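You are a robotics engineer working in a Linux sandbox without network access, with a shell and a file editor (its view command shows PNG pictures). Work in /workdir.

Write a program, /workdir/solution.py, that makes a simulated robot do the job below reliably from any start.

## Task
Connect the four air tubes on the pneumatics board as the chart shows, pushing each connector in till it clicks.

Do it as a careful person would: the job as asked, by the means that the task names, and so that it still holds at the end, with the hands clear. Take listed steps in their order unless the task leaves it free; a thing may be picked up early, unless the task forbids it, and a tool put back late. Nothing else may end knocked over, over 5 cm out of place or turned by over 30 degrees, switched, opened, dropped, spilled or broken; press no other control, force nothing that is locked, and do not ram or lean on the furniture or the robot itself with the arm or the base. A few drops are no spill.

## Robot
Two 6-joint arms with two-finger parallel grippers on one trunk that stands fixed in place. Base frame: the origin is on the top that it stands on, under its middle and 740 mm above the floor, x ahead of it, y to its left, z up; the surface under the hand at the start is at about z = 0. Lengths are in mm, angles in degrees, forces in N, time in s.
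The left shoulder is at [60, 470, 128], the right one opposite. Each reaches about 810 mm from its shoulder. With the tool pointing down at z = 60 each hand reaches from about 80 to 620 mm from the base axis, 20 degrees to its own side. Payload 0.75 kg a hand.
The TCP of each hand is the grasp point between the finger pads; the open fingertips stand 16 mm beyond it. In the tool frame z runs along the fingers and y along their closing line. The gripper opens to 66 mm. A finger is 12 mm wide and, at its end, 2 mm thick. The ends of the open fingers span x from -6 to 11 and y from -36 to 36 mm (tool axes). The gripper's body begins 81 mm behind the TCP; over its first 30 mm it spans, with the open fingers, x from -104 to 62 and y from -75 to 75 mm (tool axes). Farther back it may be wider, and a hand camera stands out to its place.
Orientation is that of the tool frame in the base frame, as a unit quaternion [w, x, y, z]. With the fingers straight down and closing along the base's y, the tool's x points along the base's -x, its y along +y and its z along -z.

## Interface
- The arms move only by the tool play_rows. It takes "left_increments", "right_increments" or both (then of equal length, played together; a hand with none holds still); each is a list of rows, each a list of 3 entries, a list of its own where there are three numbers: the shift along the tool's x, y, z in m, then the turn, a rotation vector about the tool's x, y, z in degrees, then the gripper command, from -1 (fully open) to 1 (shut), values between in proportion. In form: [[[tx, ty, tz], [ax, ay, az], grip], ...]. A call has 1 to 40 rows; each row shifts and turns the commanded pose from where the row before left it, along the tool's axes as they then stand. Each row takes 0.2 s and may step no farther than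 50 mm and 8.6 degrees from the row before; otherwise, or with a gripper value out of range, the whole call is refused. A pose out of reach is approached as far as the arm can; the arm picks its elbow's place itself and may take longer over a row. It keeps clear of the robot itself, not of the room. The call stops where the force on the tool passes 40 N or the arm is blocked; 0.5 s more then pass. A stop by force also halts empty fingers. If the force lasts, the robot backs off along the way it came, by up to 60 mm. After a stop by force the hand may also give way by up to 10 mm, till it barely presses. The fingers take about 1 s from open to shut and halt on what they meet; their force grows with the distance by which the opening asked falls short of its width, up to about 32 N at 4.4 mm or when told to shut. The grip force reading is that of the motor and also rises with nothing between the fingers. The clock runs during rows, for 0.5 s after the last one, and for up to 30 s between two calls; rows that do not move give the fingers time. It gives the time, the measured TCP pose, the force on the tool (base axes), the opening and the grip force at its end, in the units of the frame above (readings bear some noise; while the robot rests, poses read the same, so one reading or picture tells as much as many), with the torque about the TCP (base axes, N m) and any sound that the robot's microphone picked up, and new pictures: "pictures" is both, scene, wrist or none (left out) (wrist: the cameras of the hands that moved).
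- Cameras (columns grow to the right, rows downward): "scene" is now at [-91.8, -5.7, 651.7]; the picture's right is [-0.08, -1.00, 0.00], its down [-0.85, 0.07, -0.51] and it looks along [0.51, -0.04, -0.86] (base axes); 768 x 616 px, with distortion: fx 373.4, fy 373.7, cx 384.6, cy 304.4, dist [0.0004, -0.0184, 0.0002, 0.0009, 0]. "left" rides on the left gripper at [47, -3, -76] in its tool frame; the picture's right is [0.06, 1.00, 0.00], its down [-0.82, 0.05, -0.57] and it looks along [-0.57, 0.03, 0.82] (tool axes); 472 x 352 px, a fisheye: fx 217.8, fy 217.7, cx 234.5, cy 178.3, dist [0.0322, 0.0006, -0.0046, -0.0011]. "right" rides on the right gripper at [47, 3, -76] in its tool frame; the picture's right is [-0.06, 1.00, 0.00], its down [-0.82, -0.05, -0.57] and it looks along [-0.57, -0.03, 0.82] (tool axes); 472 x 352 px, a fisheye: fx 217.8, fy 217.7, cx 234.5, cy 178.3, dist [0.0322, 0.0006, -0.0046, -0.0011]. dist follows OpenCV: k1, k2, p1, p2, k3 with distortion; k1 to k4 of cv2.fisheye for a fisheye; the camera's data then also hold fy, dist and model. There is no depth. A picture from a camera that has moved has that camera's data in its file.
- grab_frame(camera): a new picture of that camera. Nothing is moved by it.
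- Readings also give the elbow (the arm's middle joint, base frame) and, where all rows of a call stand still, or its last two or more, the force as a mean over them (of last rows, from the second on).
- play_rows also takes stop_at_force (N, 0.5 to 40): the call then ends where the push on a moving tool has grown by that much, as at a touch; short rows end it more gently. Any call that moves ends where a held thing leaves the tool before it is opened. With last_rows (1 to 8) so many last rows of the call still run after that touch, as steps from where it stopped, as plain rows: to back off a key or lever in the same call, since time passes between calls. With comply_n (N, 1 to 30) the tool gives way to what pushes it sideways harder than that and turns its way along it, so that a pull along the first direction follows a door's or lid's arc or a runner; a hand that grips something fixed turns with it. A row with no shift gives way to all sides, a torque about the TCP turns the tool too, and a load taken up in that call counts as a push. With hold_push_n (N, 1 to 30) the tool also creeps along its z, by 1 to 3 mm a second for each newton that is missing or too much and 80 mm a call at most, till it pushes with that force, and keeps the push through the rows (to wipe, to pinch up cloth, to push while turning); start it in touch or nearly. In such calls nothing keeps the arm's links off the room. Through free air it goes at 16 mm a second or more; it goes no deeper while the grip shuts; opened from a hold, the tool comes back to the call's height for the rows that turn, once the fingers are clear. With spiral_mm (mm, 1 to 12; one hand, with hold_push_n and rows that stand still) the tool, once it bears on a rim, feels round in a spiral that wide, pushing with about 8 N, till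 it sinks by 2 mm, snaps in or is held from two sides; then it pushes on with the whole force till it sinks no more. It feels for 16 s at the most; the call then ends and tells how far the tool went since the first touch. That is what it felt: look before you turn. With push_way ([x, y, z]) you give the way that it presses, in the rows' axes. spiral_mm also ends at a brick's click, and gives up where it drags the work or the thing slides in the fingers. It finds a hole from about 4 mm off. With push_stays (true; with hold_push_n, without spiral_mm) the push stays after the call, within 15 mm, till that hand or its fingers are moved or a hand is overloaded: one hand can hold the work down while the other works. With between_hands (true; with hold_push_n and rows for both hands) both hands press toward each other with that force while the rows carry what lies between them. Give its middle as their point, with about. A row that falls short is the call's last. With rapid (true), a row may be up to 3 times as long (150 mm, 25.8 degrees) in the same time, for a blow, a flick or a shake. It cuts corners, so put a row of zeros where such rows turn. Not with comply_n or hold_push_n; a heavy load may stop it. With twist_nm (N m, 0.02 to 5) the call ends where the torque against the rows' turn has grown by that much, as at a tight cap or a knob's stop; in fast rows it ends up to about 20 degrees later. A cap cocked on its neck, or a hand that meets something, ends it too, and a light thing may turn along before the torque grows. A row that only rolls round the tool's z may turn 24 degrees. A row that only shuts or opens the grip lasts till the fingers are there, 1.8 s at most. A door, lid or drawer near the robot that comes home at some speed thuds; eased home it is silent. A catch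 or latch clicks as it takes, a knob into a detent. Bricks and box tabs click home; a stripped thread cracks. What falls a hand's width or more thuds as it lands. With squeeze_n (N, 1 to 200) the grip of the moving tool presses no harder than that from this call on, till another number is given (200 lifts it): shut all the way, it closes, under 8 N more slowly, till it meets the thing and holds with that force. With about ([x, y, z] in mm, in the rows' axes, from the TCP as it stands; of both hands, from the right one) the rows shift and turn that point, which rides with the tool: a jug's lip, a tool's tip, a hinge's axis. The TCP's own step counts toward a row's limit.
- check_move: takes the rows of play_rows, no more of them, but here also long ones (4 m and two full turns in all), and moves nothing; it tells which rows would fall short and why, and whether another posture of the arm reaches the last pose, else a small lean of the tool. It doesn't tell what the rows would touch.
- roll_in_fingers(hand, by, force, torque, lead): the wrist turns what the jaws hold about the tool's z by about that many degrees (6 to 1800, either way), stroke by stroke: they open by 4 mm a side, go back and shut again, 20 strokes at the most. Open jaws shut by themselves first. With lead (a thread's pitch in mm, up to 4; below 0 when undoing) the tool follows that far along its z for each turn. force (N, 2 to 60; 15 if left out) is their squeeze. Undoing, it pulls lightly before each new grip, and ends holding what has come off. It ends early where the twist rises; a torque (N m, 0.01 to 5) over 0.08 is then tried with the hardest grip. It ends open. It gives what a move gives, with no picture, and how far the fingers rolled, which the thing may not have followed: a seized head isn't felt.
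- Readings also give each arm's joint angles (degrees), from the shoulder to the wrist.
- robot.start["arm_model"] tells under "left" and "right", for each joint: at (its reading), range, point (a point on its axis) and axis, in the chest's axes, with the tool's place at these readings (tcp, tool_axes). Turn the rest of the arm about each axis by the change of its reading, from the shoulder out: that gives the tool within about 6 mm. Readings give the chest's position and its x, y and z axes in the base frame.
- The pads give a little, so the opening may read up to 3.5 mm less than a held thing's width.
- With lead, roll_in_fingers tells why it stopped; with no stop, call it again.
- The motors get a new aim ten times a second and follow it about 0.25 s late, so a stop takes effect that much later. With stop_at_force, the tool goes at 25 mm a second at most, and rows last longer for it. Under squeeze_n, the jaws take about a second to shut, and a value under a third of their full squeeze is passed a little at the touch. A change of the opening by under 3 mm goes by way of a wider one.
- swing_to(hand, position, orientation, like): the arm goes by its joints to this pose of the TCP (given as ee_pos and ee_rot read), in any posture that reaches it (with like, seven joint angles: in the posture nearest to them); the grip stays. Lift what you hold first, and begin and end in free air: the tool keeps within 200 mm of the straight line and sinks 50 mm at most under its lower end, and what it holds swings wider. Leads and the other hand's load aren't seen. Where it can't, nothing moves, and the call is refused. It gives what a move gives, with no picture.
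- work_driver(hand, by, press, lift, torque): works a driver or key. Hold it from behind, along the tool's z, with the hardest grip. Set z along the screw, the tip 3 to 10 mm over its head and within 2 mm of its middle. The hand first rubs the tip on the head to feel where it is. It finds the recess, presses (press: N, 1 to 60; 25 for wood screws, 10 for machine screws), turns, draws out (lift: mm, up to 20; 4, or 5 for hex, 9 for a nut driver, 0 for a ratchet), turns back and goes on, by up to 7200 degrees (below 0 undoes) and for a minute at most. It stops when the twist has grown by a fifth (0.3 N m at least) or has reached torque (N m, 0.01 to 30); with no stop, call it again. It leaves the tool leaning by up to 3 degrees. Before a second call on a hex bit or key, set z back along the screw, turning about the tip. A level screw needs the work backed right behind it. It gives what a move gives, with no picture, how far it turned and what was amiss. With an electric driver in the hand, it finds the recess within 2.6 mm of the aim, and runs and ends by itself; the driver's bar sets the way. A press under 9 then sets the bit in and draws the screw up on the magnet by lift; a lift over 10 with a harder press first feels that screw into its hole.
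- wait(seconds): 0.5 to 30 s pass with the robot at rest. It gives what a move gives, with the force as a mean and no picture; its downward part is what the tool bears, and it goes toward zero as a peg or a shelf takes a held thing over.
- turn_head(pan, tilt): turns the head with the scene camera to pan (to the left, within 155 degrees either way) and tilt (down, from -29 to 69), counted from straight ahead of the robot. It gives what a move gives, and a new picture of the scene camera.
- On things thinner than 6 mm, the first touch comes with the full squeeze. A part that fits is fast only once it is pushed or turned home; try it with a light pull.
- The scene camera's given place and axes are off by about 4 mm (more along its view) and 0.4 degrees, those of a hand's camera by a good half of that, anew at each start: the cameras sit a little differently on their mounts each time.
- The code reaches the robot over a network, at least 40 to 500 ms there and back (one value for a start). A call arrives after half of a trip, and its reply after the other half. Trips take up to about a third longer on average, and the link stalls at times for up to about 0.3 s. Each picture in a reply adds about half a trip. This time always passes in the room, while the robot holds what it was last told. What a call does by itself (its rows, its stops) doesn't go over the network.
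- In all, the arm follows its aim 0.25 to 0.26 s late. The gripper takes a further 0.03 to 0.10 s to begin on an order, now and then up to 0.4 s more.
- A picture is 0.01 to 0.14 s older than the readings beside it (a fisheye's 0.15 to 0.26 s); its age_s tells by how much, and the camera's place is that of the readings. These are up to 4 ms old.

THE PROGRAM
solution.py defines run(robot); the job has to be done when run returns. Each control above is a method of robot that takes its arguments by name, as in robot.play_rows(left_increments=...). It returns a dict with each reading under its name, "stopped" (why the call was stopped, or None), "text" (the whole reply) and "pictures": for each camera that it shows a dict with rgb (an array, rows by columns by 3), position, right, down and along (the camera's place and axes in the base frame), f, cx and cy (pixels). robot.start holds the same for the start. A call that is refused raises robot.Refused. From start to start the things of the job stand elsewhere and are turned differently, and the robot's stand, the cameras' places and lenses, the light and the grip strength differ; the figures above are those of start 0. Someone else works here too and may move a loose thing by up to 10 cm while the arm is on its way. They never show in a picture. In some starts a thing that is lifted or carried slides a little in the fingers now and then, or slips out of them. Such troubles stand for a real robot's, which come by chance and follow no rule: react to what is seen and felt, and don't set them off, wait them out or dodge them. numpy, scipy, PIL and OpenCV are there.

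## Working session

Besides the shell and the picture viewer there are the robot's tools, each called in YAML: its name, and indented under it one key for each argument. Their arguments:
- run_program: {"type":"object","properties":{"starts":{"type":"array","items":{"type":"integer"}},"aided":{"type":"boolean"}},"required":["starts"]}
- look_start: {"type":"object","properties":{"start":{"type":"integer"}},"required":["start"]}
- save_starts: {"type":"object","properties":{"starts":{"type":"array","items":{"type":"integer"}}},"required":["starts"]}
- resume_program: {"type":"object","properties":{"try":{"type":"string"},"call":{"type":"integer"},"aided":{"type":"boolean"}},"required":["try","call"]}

Start 0 reads:
t: 0.0
left_ee_pos: [395.9, 468.1, 260.8]
left_ee_rot: [-0.009, 0.0, 1.0, 0.001]
left_wrist_force: [-0.2, 0.7, -0.4]
left_wrist_torque: [0.01, -0.03, -0.02]
left_grip_width: 65.9
left_gripper_force: 0.0
left_joint angles: [0.4, -3.5, 0.0, 87.9, -0.1, 96.7, 0.4]
left_elbow: [98.7, 468.7, 430.0]
right_ee_pos: [335.5, -360.1, 267.4]
right_ee_rot: [-0.009, 0.0, 1.0, -0.003]
right_wrist_force: [-0.4, 0.2, -0.5]
right_wrist_torque: [-0.01, 0.01, 0.02]
right_grip_width: 66.1
right_gripper_force: 0.1
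right_joint angles: [21.8, -10.8, 0.0, 94.4, 0.0, 97.5, 21.7]
right_elbow: [59.6, -468.0, 434.9]
chest position: [0.1, -0.0, 128.1]
chest axes: [[1.0, 0.0, 0.0], [0.0, 1.0, 0.0], [0.0, 0.0, 1.0]]
head pan, tilt: [-4.8, 59.0]
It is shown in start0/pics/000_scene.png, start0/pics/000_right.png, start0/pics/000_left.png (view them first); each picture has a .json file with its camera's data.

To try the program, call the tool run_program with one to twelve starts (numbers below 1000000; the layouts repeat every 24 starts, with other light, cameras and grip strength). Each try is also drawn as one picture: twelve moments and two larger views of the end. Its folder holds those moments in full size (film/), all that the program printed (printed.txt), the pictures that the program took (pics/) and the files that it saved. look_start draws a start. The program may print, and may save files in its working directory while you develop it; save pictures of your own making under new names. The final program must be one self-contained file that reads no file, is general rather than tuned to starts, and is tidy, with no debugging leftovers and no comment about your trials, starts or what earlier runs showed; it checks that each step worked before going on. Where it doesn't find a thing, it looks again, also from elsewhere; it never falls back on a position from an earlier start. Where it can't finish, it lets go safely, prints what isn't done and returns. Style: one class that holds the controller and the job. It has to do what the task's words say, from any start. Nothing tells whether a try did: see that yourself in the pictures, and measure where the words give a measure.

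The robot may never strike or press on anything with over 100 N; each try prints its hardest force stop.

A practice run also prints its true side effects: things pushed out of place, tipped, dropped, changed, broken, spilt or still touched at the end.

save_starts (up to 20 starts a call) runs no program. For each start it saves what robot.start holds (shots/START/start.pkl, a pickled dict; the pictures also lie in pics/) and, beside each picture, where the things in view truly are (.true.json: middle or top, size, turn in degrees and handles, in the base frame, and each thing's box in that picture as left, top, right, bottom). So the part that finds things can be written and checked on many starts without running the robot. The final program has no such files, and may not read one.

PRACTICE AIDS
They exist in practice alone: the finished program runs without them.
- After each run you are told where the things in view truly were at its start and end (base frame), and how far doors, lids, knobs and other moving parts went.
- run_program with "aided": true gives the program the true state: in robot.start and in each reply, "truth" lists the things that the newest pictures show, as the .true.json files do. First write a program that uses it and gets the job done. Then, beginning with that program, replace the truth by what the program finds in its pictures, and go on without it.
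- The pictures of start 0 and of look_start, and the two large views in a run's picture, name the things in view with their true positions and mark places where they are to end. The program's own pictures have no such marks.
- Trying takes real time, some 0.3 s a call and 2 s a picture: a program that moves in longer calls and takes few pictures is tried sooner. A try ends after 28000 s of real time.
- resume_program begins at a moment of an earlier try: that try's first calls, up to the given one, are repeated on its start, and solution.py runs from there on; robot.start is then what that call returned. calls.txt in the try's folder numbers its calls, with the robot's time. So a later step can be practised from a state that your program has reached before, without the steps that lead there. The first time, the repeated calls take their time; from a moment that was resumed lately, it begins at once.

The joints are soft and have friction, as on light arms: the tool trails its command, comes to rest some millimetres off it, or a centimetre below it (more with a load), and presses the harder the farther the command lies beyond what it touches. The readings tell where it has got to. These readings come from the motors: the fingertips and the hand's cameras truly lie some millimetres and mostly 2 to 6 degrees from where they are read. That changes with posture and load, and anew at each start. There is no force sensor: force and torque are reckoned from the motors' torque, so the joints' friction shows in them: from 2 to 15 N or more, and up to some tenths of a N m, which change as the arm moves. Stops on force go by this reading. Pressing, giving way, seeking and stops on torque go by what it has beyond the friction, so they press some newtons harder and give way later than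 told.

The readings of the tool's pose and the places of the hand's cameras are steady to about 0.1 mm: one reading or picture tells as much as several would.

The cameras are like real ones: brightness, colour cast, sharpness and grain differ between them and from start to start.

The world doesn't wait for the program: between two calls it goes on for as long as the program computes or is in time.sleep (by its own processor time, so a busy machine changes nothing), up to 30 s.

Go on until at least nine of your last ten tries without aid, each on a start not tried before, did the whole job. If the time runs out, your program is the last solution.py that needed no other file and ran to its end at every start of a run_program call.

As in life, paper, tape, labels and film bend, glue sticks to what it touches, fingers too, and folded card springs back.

```bash
cd /workdir; ls -laR . | head -50; nproc; free -g; python3 -c "import numpy, scipy, cv2, PIL; print(numpy.__version__, scipy.__version__, cv2.__version__, PIL.__version__)"; for f in start0/pics/*.json; do echo $f; cat $f; echo; done
```

```text
.:
total 16
drwxr-xr-x  4 agent agent 4096 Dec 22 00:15 .
drwxr-xr-x 22 root  root  4096 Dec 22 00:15 ..
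drwxr-xr-x  2 agent agent 4096 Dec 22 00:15 pics
drwxr-xr-x  3 agent agent 4096 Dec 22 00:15 start0

./pics:
total 8
drwxr-xr-x 2 agent agent 4096 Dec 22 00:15 .
drwxr-xr-x 4 agent agent 4096 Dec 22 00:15 ..

./start0:
total 12
drwxr-xr-x 3 agent agent 4096 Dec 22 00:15 .
drwxr-xr-x 4 agent agent 4096 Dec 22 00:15 ..
drwxr-xr-x 2 agent agent 4096 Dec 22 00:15 pics

./start0/pics:
total 968
drwxr-xr-x 2 agent agent   4096 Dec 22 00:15 .
drwxr-xr-x 3 agent agent   4096 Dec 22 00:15 ..
-rw-r--r-- 1 agent agent    271 Jan  1  1970 000_left.json
-rw-r--r-- 1 agent agent 216518 Jan  1  1970 000_left.png
-rw-r--r-- 1 agent agent    272 Jan  1  1970 000_right.json
-rw-r--r-- 1 agent agent 203965 Jan  1  1970 000_right.png
-rw-r--r-- 1 agent agent    272 Jan  1  1970 000_scene.json
-rw-r--r-- 1 agent agent 547673 Jan  1  1970 000_scene.png
2
               total        used        free      shared  buff/cache   available
Mem:               3           0           3           0           0           3
Swap:              0           0           0
2.3.5 1.16.1 4.12.0 12.3.0
start0/pics/000_left.json
{"position": [349.5, 464.0, 338.0], "right": [-0.0606, 0.9982, 0.0024], "down": [0.8282, 0.049, 0.5583], "along": [0.5571, 0.0358, -0.8296], "f": 217.8, "cx": 234.5, "cy": 178.3, "fy": 217.7, "dist": [0.0322, 0.0006, -0.0046, -0.0011], "model": "fisheye", "age_s": 0.246}
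start0/pics/000_right.json
{"position": [289.3, -356.7, 344.5], "right": [0.0591, 0.9982, -0.0094], "down": [0.828, -0.0437, 0.5591], "along": [0.5577, -0.0408, -0.829], "f": 217.8, "cx": 234.5, "cy": 178.3, "fy": 217.7, "dist": [0.0322, 0.0006, -0.0046, -0.0011], "model": "fisheye", "age_s": 0.23}
start0/pics/000_scene.json
{"position": [-91.8, -5.7, 651.7], "right": [-0.083, -0.9966, 0.0], "down": [-0.8545, 0.0711, -0.5145], "along": [0.5127, -0.0427, -0.8575], "f": 373.4, "cx": 384.6, "cy": 304.4, "fy": 373.7, "dist": [0.0004, -0.0184, 0.0002, 0.0009, 0], "model": "radial", "age_s": 0.068}
```

View /workdir/start0/pics/000_scene.png

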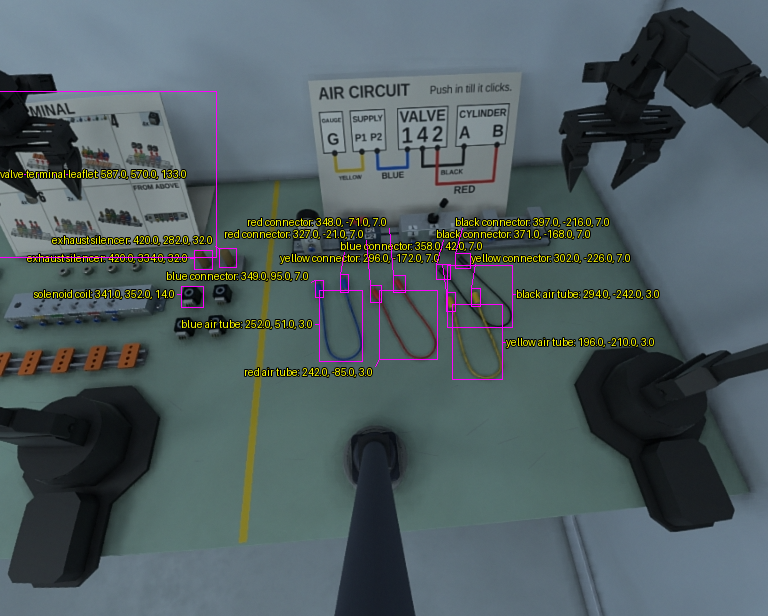

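View /workdir/start0/pics/000_right.png

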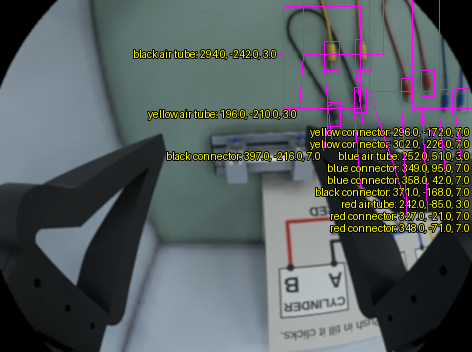

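View /workdir/start0/pics/000_left.png

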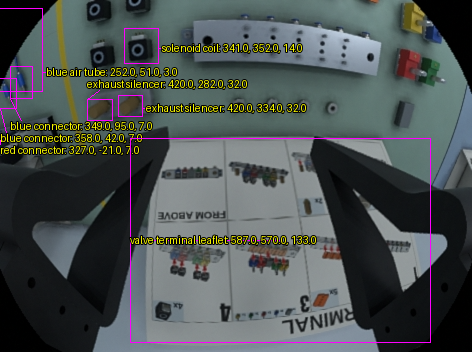

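save_starts:
  starts: [0,1,2,3,4,5,6,7,8,9,10,11]

```text
shots/0: start.pkl, pics/000_scene.true.json, pics/000_right.true.json, pics/000_left.true.json
shots/1: start.pkl, pics/000_scene.true.json, pics/000_right.true.json, pics/000_left.true.json
shots/2: start.pkl, pics/000_scene.true.json, pics/000_right.true.json, pics/000_left.true.json
shots/3: start.pkl, pics/000_scene.true.json, pics/000_right.true.json, pics/000_left.true.json
shots/4: start.pkl, pics/000_scene.true.json, pics/000_right.true.json, pics/000_left.true.json
shots/5: start.pkl, pics/000_scene.true.json, pics/000_right.true.json, pics/000_left.true.json
shots/6: start.pkl, pics/000_scene.true.json, pics/000_right.true.json, pics/000_left.true.json
shots/7: start.pkl, pics/000_scene.true.json, pics/000_right.true.json, pics/000_left.true.json
shots/8: start.pkl, pics/000_scene.true.json, pics/000_right.true.json, pics/000_left.true.json
shots/9: start.pkl, pics/000_scene.true.json, pics/000_right.true.json, pics/000_left.true.json
shots/10: start.pkl, pics/000_scene.true.json, pics/000_right.true.json, pics/000_left.true.json
shots/11: start.pkl, pics/000_scene.true.json, pics/000_right.true.json, pics/000_left.true.json
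```

save_starts:
  starts: [12,13,14,15,16,17,18,19,20,21,22,23]

```text
shots/12: start.pkl, pics/000_scene.true.json, pics/000_right.true.json, pics/000_left.true.json
shots/13: start.pkl, pics/000_scene.true.json, pics/000_right.true.json, pics/000_left.true.json
shots/14: start.pkl, pics/000_scene.true.json, pics/000_right.true.json, pics/000_left.true.json
shots/15: start.pkl, pics/000_scene.true.json, pics/000_right.true.json, pics/000_left.true.json
shots/16: start.pkl, pics/000_scene.true.json, pics/000_right.true.json, pics/000_left.true.json
shots/17: start.pkl, pics/000_scene.true.json, pics/000_right.true.json, pics/000_left.true.json
shots/18: start.pkl, pics/000_scene.true.json, pics/000_right.true.json, pics/000_left.true.json
shots/19: start.pkl, pics/000_scene.true.json, pics/000_right.true.json, pics/000_left.true.json
shots/20: start.pkl, pics/000_scene.true.json, pics/000_right.true.json, pics/000_left.true.json
shots/21: start.pkl, pics/000_scene.true.json, pics/000_right.true.json, pics/000_left.true.json
shots/22: start.pkl, pics/000_scene.true.json, pics/000_right.true.json, pics/000_left.true.json
shots/23: start.pkl, pics/000_scene.true.json, pics/000_right.true.json, pics/000_left.true.json
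```

```bash
cd /workdir; ls -R shots/0; cat shots/0/pics/000_scene.true.json; echo; cat shots/0/pics/000_right.true.json; echo; python3 -c "
import pickle
s=pickle.load(open('shots/0/start.pkl','rb'))
for k,v in s.items():
    if k=='pictures':
        for c,p in v.items():
            print(c,{a:(b if a!='rgb' else b.shape) for a,b in p.items()})
    else: print(k,':',v)
"
```

```text
shots/0:
pics
start.pkl

shots/0/pics:
000_left.json
000_left.png
000_left.true.json
000_right.json
000_right.png
000_right.true.json
000_scene.json
000_scene.png
000_scene.true.json
{"time_s": 0.0, "things": [{"name": "yellow air tube", "centre": [196.0, -210.0, 3.0], "corners": [[134.0, -195.0, 2.0], [138.0, -239.0, 2.0], [280.0, -228.0, 7.0], [274.0, -175.0, 7.0]], "top_z": 8.0, "box": [452, 304, 502, 379]}, {"name": "yellow connector", "centre": [296.0, -172.0, 7.0], "size": [13.0, 13.0, 38.0], "yaw": -84.0, "tilt": 90, "foot_top_z": [0.0, 13.0], "box": [446, 292, 455, 311]}, {"name": "yellow connector", "centre": [302.0, -226.0, 7.0], "size": [13.0, 13.0, 38.0], "yaw": -85.0, "tilt": 88, "foot_top_z": [-1.0, 14.0], "box": [471, 288, 480, 306]}, {"name": "blue air tube", "centre": [252.0, 51.0, 3.0], "corners": [[189.0, 62.0, 2.0], [197.0, 20.0, 2.0], [336.0, 38.0, 7.0], [327.0, 92.0, 7.0]], "top_z": 7.0, "box": [319, 290, 362, 361]}, {"name": "blue connector", "centre": [349.0, 95.0, 7.0], "size": [13.0, 13.0, 38.0], "yaw": -80.0, "tilt": 90, "foot_top_z": [0.0, 13.0], "box": [315, 280, 323, 297]}, {"name": "blue connector", "centre": [358.0, 42.0, 7.0], "size": [13.0, 13.0, 38.0], "yaw": -80.0, "tilt": 90, "foot_top_z": [0.0, 13.0], "box": [340, 274, 348, 292]}, {"name": "black air tube", "centre": [294.0, -242.0, 3.0], "corners": [[232.0, -252.0, 2.0], [252.0, -290.0, 2.0], [378.0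, -226.0, 7.0], [352.0, -179.0, 7.0]], "top_z": 7.0, "box": [447, 265, 512, 327]}, {"name": "black connector", "centre": [371.0, -168.0, 7.0], "size": [13.0, 13.0, 38.0], "yaw": -61.0, "tilt": 90, "foot_top_z": [0.0, 13.0], "box": [436, 264, 450, 279]}, {"name": "black connector", "centre": [397.0, -216.0, 7.0], "size": [13.0, 13.0, 38.0], "yaw": -61.0, "tilt": 90, "foot_top_z": [0.0, 13.0], "box": [455, 253, 470, 268]}, {"name": "red air tube", "centre": [242.0, -85.0, 3.0], "corners": [[178.0, -88.0, 2.0], [195.0, -128.0, 2.0], [327.0, -80.0, 7.0], [307.0, -30.0, 7.0]], "top_z": 7.0, "box": [379, 290, 437, 359]}, {"name": "red connector", "centre": [327.0, -21.0, 7.0], "size": [13.0, 13.0, 38.0], "yaw": -68.0, "tilt": 90, "foot_top_z": [0.0, 13.0], "box": [370, 285, 381, 302]}, {"name": "red connector", "centre": [348.0, -71.0, 7.0], "size": [13.0, 13.0, 38.0], "yaw": -68.0, "tilt": 90, "foot_top_z": [0.0, 13.0], "box": [393, 275, 405, 292]}, {"name": "exhaust silencer", "centre": [420.0, 334.0, 32.0], "size": [21.0, 21.0, 51.0], "yaw": -90.0, "tilt": 0, "foot_top_z": [6.0, 57.0], "box": [194, 250, 212, 269]}, {"name": "valve terminal leaflet", "centre": [587.0, 570.0, 133.0], "size": [420.0, 193.0, 265.0], "yaw": -90.0, "tilt": 0, "foot_top_z": [0.0, 265.0], "box": [-26, 91, 216, 257]}, {"name": "solenoid coil", "centre": [341.0, 352.0, 14.0], "size": [28.0, 36.0, 27.0], "yaw": -90.0, "tilt": 0, "foot_top_z": [0.0, 27.0], "box": [181, 286, 203, 307]}, {"name": "exhaust silencer", "centre": [420.0, 282.0, 32.0], "size": [21.0, 21.0, 51.0], "yaw": -90.0, "tilt": 0, "foot_top_z": [6.0, 57.0], "box": [219, 248, 236, 267]}]}
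{"time_s": 0.0, "things": [{"name": "yellow air tube", "centre": [196.0, -210.0, 3.0], "corners": [[134.0, -195.0, 2.0], [138.0, -239.0, 2.0], [280.0, -228.0, 7.0], [274.0, -175.0, 7.0]], "top_z": 8.0, "box": [303, -55, 383, 54]}, {"name": "yellow connector", "centre": [296.0, -172.0, 7.0], "size": [13.0, 13.0, 38.0], "yaw": -84.0, "tilt": 90, "foot_top_z": [0.0, 13.0], "box": [355, 39, 371, 70]}, {"name": "yellow connector", "centre": [302.0, -226.0, 7.0], "size": [13.0, 13.0, 38.0], "yaw": -85.0, "tilt": 88, "foot_top_z": [-1.0, 14.0], "box": [324, 41, 339, 70]}, {"name": "blue air tube", "centre": [252.0, 51.0, 3.0], "corners": [[189.0, 62.0, 2.0], [197.0, 20.0, 2.0], [336.0, 38.0, 7.0], [327.0, 92.0, 7.0]], "top_z": 7.0, "box": [412, -4, 482, 108]}, {"name": "blue connector", "centre": [349.0, 95.0, 7.0], "size": [13.0, 13.0, 38.0], "yaw": -80.0, "tilt": 90, "foot_top_z": [0.0, 13.0], "box": [455, 88, 467, 113]}, {"name": "blue connector", "centre": [358.0, 42.0, 7.0], "size": [13.0, 13.0, 38.0], "yaw": -80.0, "tilt": 90, "foot_top_z": [0.0, 13.0], "box": [439, 89, 452, 115]}, {"name": "black air tube", "centre": [294.0, -242.0, 3.0], "corners": [[232.0, -252.0, 2.0], [252.0, -290.0, 2.0], [378.0, -226.0, 7.0], [352.0, -179.0, 7.0]], "top_z": 7.0, "box": [283, 6, 360, 108]}, {"name": "black connector", "centre": [371.0, -168.0, 7.0], "size": [13.0, 13.0, 38.0], "yaw": -61.0, "tilt": 90, "foot_top_z": [0.0, 13.0], "box": [354, 87, 366, 112]}, {"name": "black connector", "centre": [397.0, -216.0, 7.0], "size": [13.0, 13.0, 38.0], "yaw": -61.0, "tilt": 90, "foot_top_z": [0.0, 13.0], "box": [327, 102, 340, 126]}, {"name": "red air tube", "centre": [242.0, -85.0, 3.0], "corners": [[178.0, -88.0, 2.0], [195.0, -128.0, 2.0], [327.0, -80.0, 7.0], [307.0, -30.0, 7.0]], "top_z":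 7.0, "box": [369, -19, 439, 91]}, {"name": "red connector", "centre": [327.0, -21.0, 7.0], "size": [13.0, 13.0, 38.0], "yaw": -68.0, "tilt": 90, "foot_top_z": [0.0, 13.0], "box": [421, 70, 434, 96]}, {"name": "red connector", "centre": [348.0, -71.0, 7.0], "size": [13.0, 13.0, 38.0], "yaw": -68.0, "tilt": 90, "foot_top_z": [0.0, 13.0], "box": [401, 78, 413, 103]}, {"name": "exhaust silencer", "centre": [420.0, 334.0, 32.0], "size": [21.0, 21.0, 51.0], "yaw": -90.0, "tilt": 0, "foot_top_z": [6.0, 57.0]}, {"name": "valve terminal leaflet", "centre": [587.0, 570.0, 133.0], "size": [420.0, 193.0, 265.0], "yaw": -90.0, "tilt": 0, "foot_top_z": [0.0, 265.0]}, {"name": "solenoid coil", "centre": [341.0, 352.0, 14.0], "size": [28.0, 36.0, 27.0], "yaw": -90.0, "tilt": 0, "foot_top_z": [0.0, 27.0]}, {"name": "exhaust silencer", "centre": [420.0, 282.0, 32.0], "size": [21.0, 21.0, 51.0], "yaw": -90.0, "tilt": 0, "foot_top_z": [6.0, 57.0]}]}
stopped : None
text : t: 0.0
left_ee_pos: [395.9, 468.1, 260.8]
left_ee_rot: [-0.009, 0.0, 1.0, 0.001]
left_wrist_force: [-0.2, 0.7, -0.4]
left_wrist_torque: [0.01, -0.03, -0.02]
left_grip_width: 65.9
left_gripper_force: 0.0
left_joint angles: [0.4, -3.5, 0.0, 87.9, -0.1, 96.7, 0.4]
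left_elbow: [98.7, 468.7, 430.0]
right_ee_pos: [335.5, -360.1, 267.4]
right_ee_rot: [-0.009, 0.0, 1.0, -0.003]
right_wrist_force: [-0.4, 0.2, -0.5]
right_wrist_torque: [-0.01, 0.01, 0.02]
right_grip_width: 66.1
right_gripper_force: 0.1
right_joint angles: [21.8, -10.8, 0.0, 94.4, 0.0, 97.5, 21.7]
right_elbow: [59.6, -468.0, 434.9]
chest position: [0.1, -0.0, 128.1]
chest axes: [[1.0, 0.0, 0.0], [0.0, 1.0, 0.0], [0.0, 0.0, 1.0]]
head pan, tilt: [-4.8, 59.0]
t : 0.0
left_ee_pos : [395.9, 468.1, 260.8]
left_ee_rot : [-0.009, 0.0, 1.0, 0.001]
left_wrist_force : [-0.2, 0.7, -0.4]
left_wrist_torque : [0.01, -0.03, -0.02]
left_grip_width : 65.9
left_gripper_force : 0.0
left_joint angles : [0.4, -3.5, 0.0, 87.9, -0.1, 96.7, 0.4]
left_elbow : [98.7, 468.7, 430.0]
right_ee_pos : [335.5, -360.1, 267.4]
right_ee_rot : [-0.009, 0.0, 1.0, -0.003]
right_wrist_force : [-0.4, 0.2, -0.5]
right_wrist_torque : [-0.01, 0.01, 0.02]
right_grip_width : 66.1
right_gripper_force : 0.1
right_joint angles : [21.8, -10.8, 0.0, 94.4, 0.0, 97.5, 21.7]
right_elbow : [59.6, -468.0, 434.9]
chest position : [0.1, -0.0, 128.1]
chest axes : [[1.0, 0.0, 0.0], [0.0, 1.0, 0.0], [0.0, 0.0, 1.0]]
head pan, tilt : [-4.8, 59.0]
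scene {'position': array([-91.8,  -5.7, 651.7]), 'right': array([-0.083 , -0.9966,  0.    ]), 'down': array([-0.8545,  0.0711, -0.5145]), 'along': array([ 0.5127, -0.0427, -0.8575]), 'f': 373.4, 'cx': 384.6, 'cy': 304.4, 'fy': 373.7, 'dist': array([ 0.0004, -0.0184,  0.0002,  0.0009,  0.    ]), 'model': 'radial', 'age_s': 0.068, 'rgb': (616, 768, 3)}
right {'position': array([ 289.3, -356.7,  344.5]), 'right': array([ 0.0591,  0.9982, -0.0094]), 'down': array([ 0.828 , -0.0437,  0.5591]), 'along': array([ 0.5577, -0.0408, -0.829 ]), 'f': 217.8, 'cx': 234.5, 'cy': 178.3, 'fy': 217.7, 'dist': array([ 0.0322,  0.0006, -0.0046, -0.0011]), 'model': 'fisheye', 'age_s': 0.23, 'rgb': (352, 472, 3)}
left {'position': array([349.5, 464. , 338. ]), 'right': array([-0.0606,  0.9982,  0.0024]), 'down': array([0.8282, 0.049 , 0.5583]), 'along': array([ 0.5571,  0.0358, -0.8296]), 'f': 217.8, 'cx': 234.5, 'cy': 178.3, 'fy': 217.7, 'dist': array([ 0.0322,  0.0006, -0.0046, -0.0011]), 'model': 'fisheye', 'age_s': 0.246, 'rgb': (352, 472, 3)}
arm_model : {'left': {'at': [0.39, -3.51, 0.0, 87.89, -0.12, 96.71, 0.36], 'range': [[-175.0, 175.0], [-104.0, 70.0], [0.0, 0.0], [2.0, 178.0], [-175.0, 175.0], [-105.0, 126.0], [-175.0, 175.0]], 'point': [[60.0, 470.0, -48.0], [60.0, 470.0, 0.0], [60.0, 470.0, 0.0], [101.1, 469.7, 303.1], [300.1, 468.3, 322.7], [399.6, 467.7, 332.5], [397.6, 467.9, 227.7]], 'axis': [[0.0, 0.0, -1.0], [0.0069, 1.0, 0.0], [0.0, 0.0, 0.0], [0.0069, 1.0, 0.0], [-0.9952, 0.0069, -0.0978], [0.0067, 1.0, 0.002], [0.0191, -0.0021, 0.9998]], 'slides': [False, False, False, False, False, False, False], 'tcp': [395.9, 468.1, 132.8], 'tool_axes': [[-0.9998, -0.0004, 0.0183], [-0.0003, 1.0, 0.0021], [-0.0183, 0.0021, -0.9998]]}, 'right': {'at': [21.79, -10.8, 0.0, 94.43, 0.01, 97.51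, 21.72], 'range': [[-175.0, 175.0], [-104.0, 70.0], [0.0, 0.0], [2.0, 178.0], [-175.0, 175.0], [-105.0, 126.0], [-175.0, 175.0]], 'point': [[60.0, -470.0, -48.0], [60.0, -470.0, 0.0], [60.0, -470.0, 0.0], [62.1, -469.2, 305.9], [246.7, -395.4, 328.1], [338.9, -358.5, 339.2], [337.0, -359.2, 234.4]], 'axis': [[0.0, 0.0, 1.0], [-0.3712, 0.9285, 0.0], [0.0, 0.0, 0.0], [-0.3712, 0.9285, 0.0], [0.9228, 0.3689, 0.111], [-0.3713, 0.9285, 0.0002], [-0.0185, -0.0072, -0.9998]], 'slides': [False, False, False, False, False, False, False], 'tcp': [335.3, -359.9, 139.5], 'tool_axes': [[-0.9998, -0.0004, 0.0177], [-0.0005, 1.0, -0.0072], [-0.0177, -0.0072, -0.9998]]}}
```

```bash
cd /workdir; mkdir -p v; python3 -c "
from PIL import Image
import numpy as np
im=Image.open('shots/0/pics/000_scene.png').crop((270,60,580,400)).resize((1240,1360),Image.LANCZOS); im.save('v/a.png')
W=Image.new('RGB',(4*480,3*400))
for i in range(12):
    W.paste(Image.open(f'shots/{i}/pics/000_scene.png').crop((170,20,650,420)),((i%4)*480,(i//4)*400))
W.save('v/b.png')
for i in range(12):
    W.paste(Image.open(f'shots/{i+12}/pics/000_scene.png').crop((170,20,650,420)),((i%4)*480,(i//4)*400))
W.save('v/c.png')
"
```

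```text
(no output)
```

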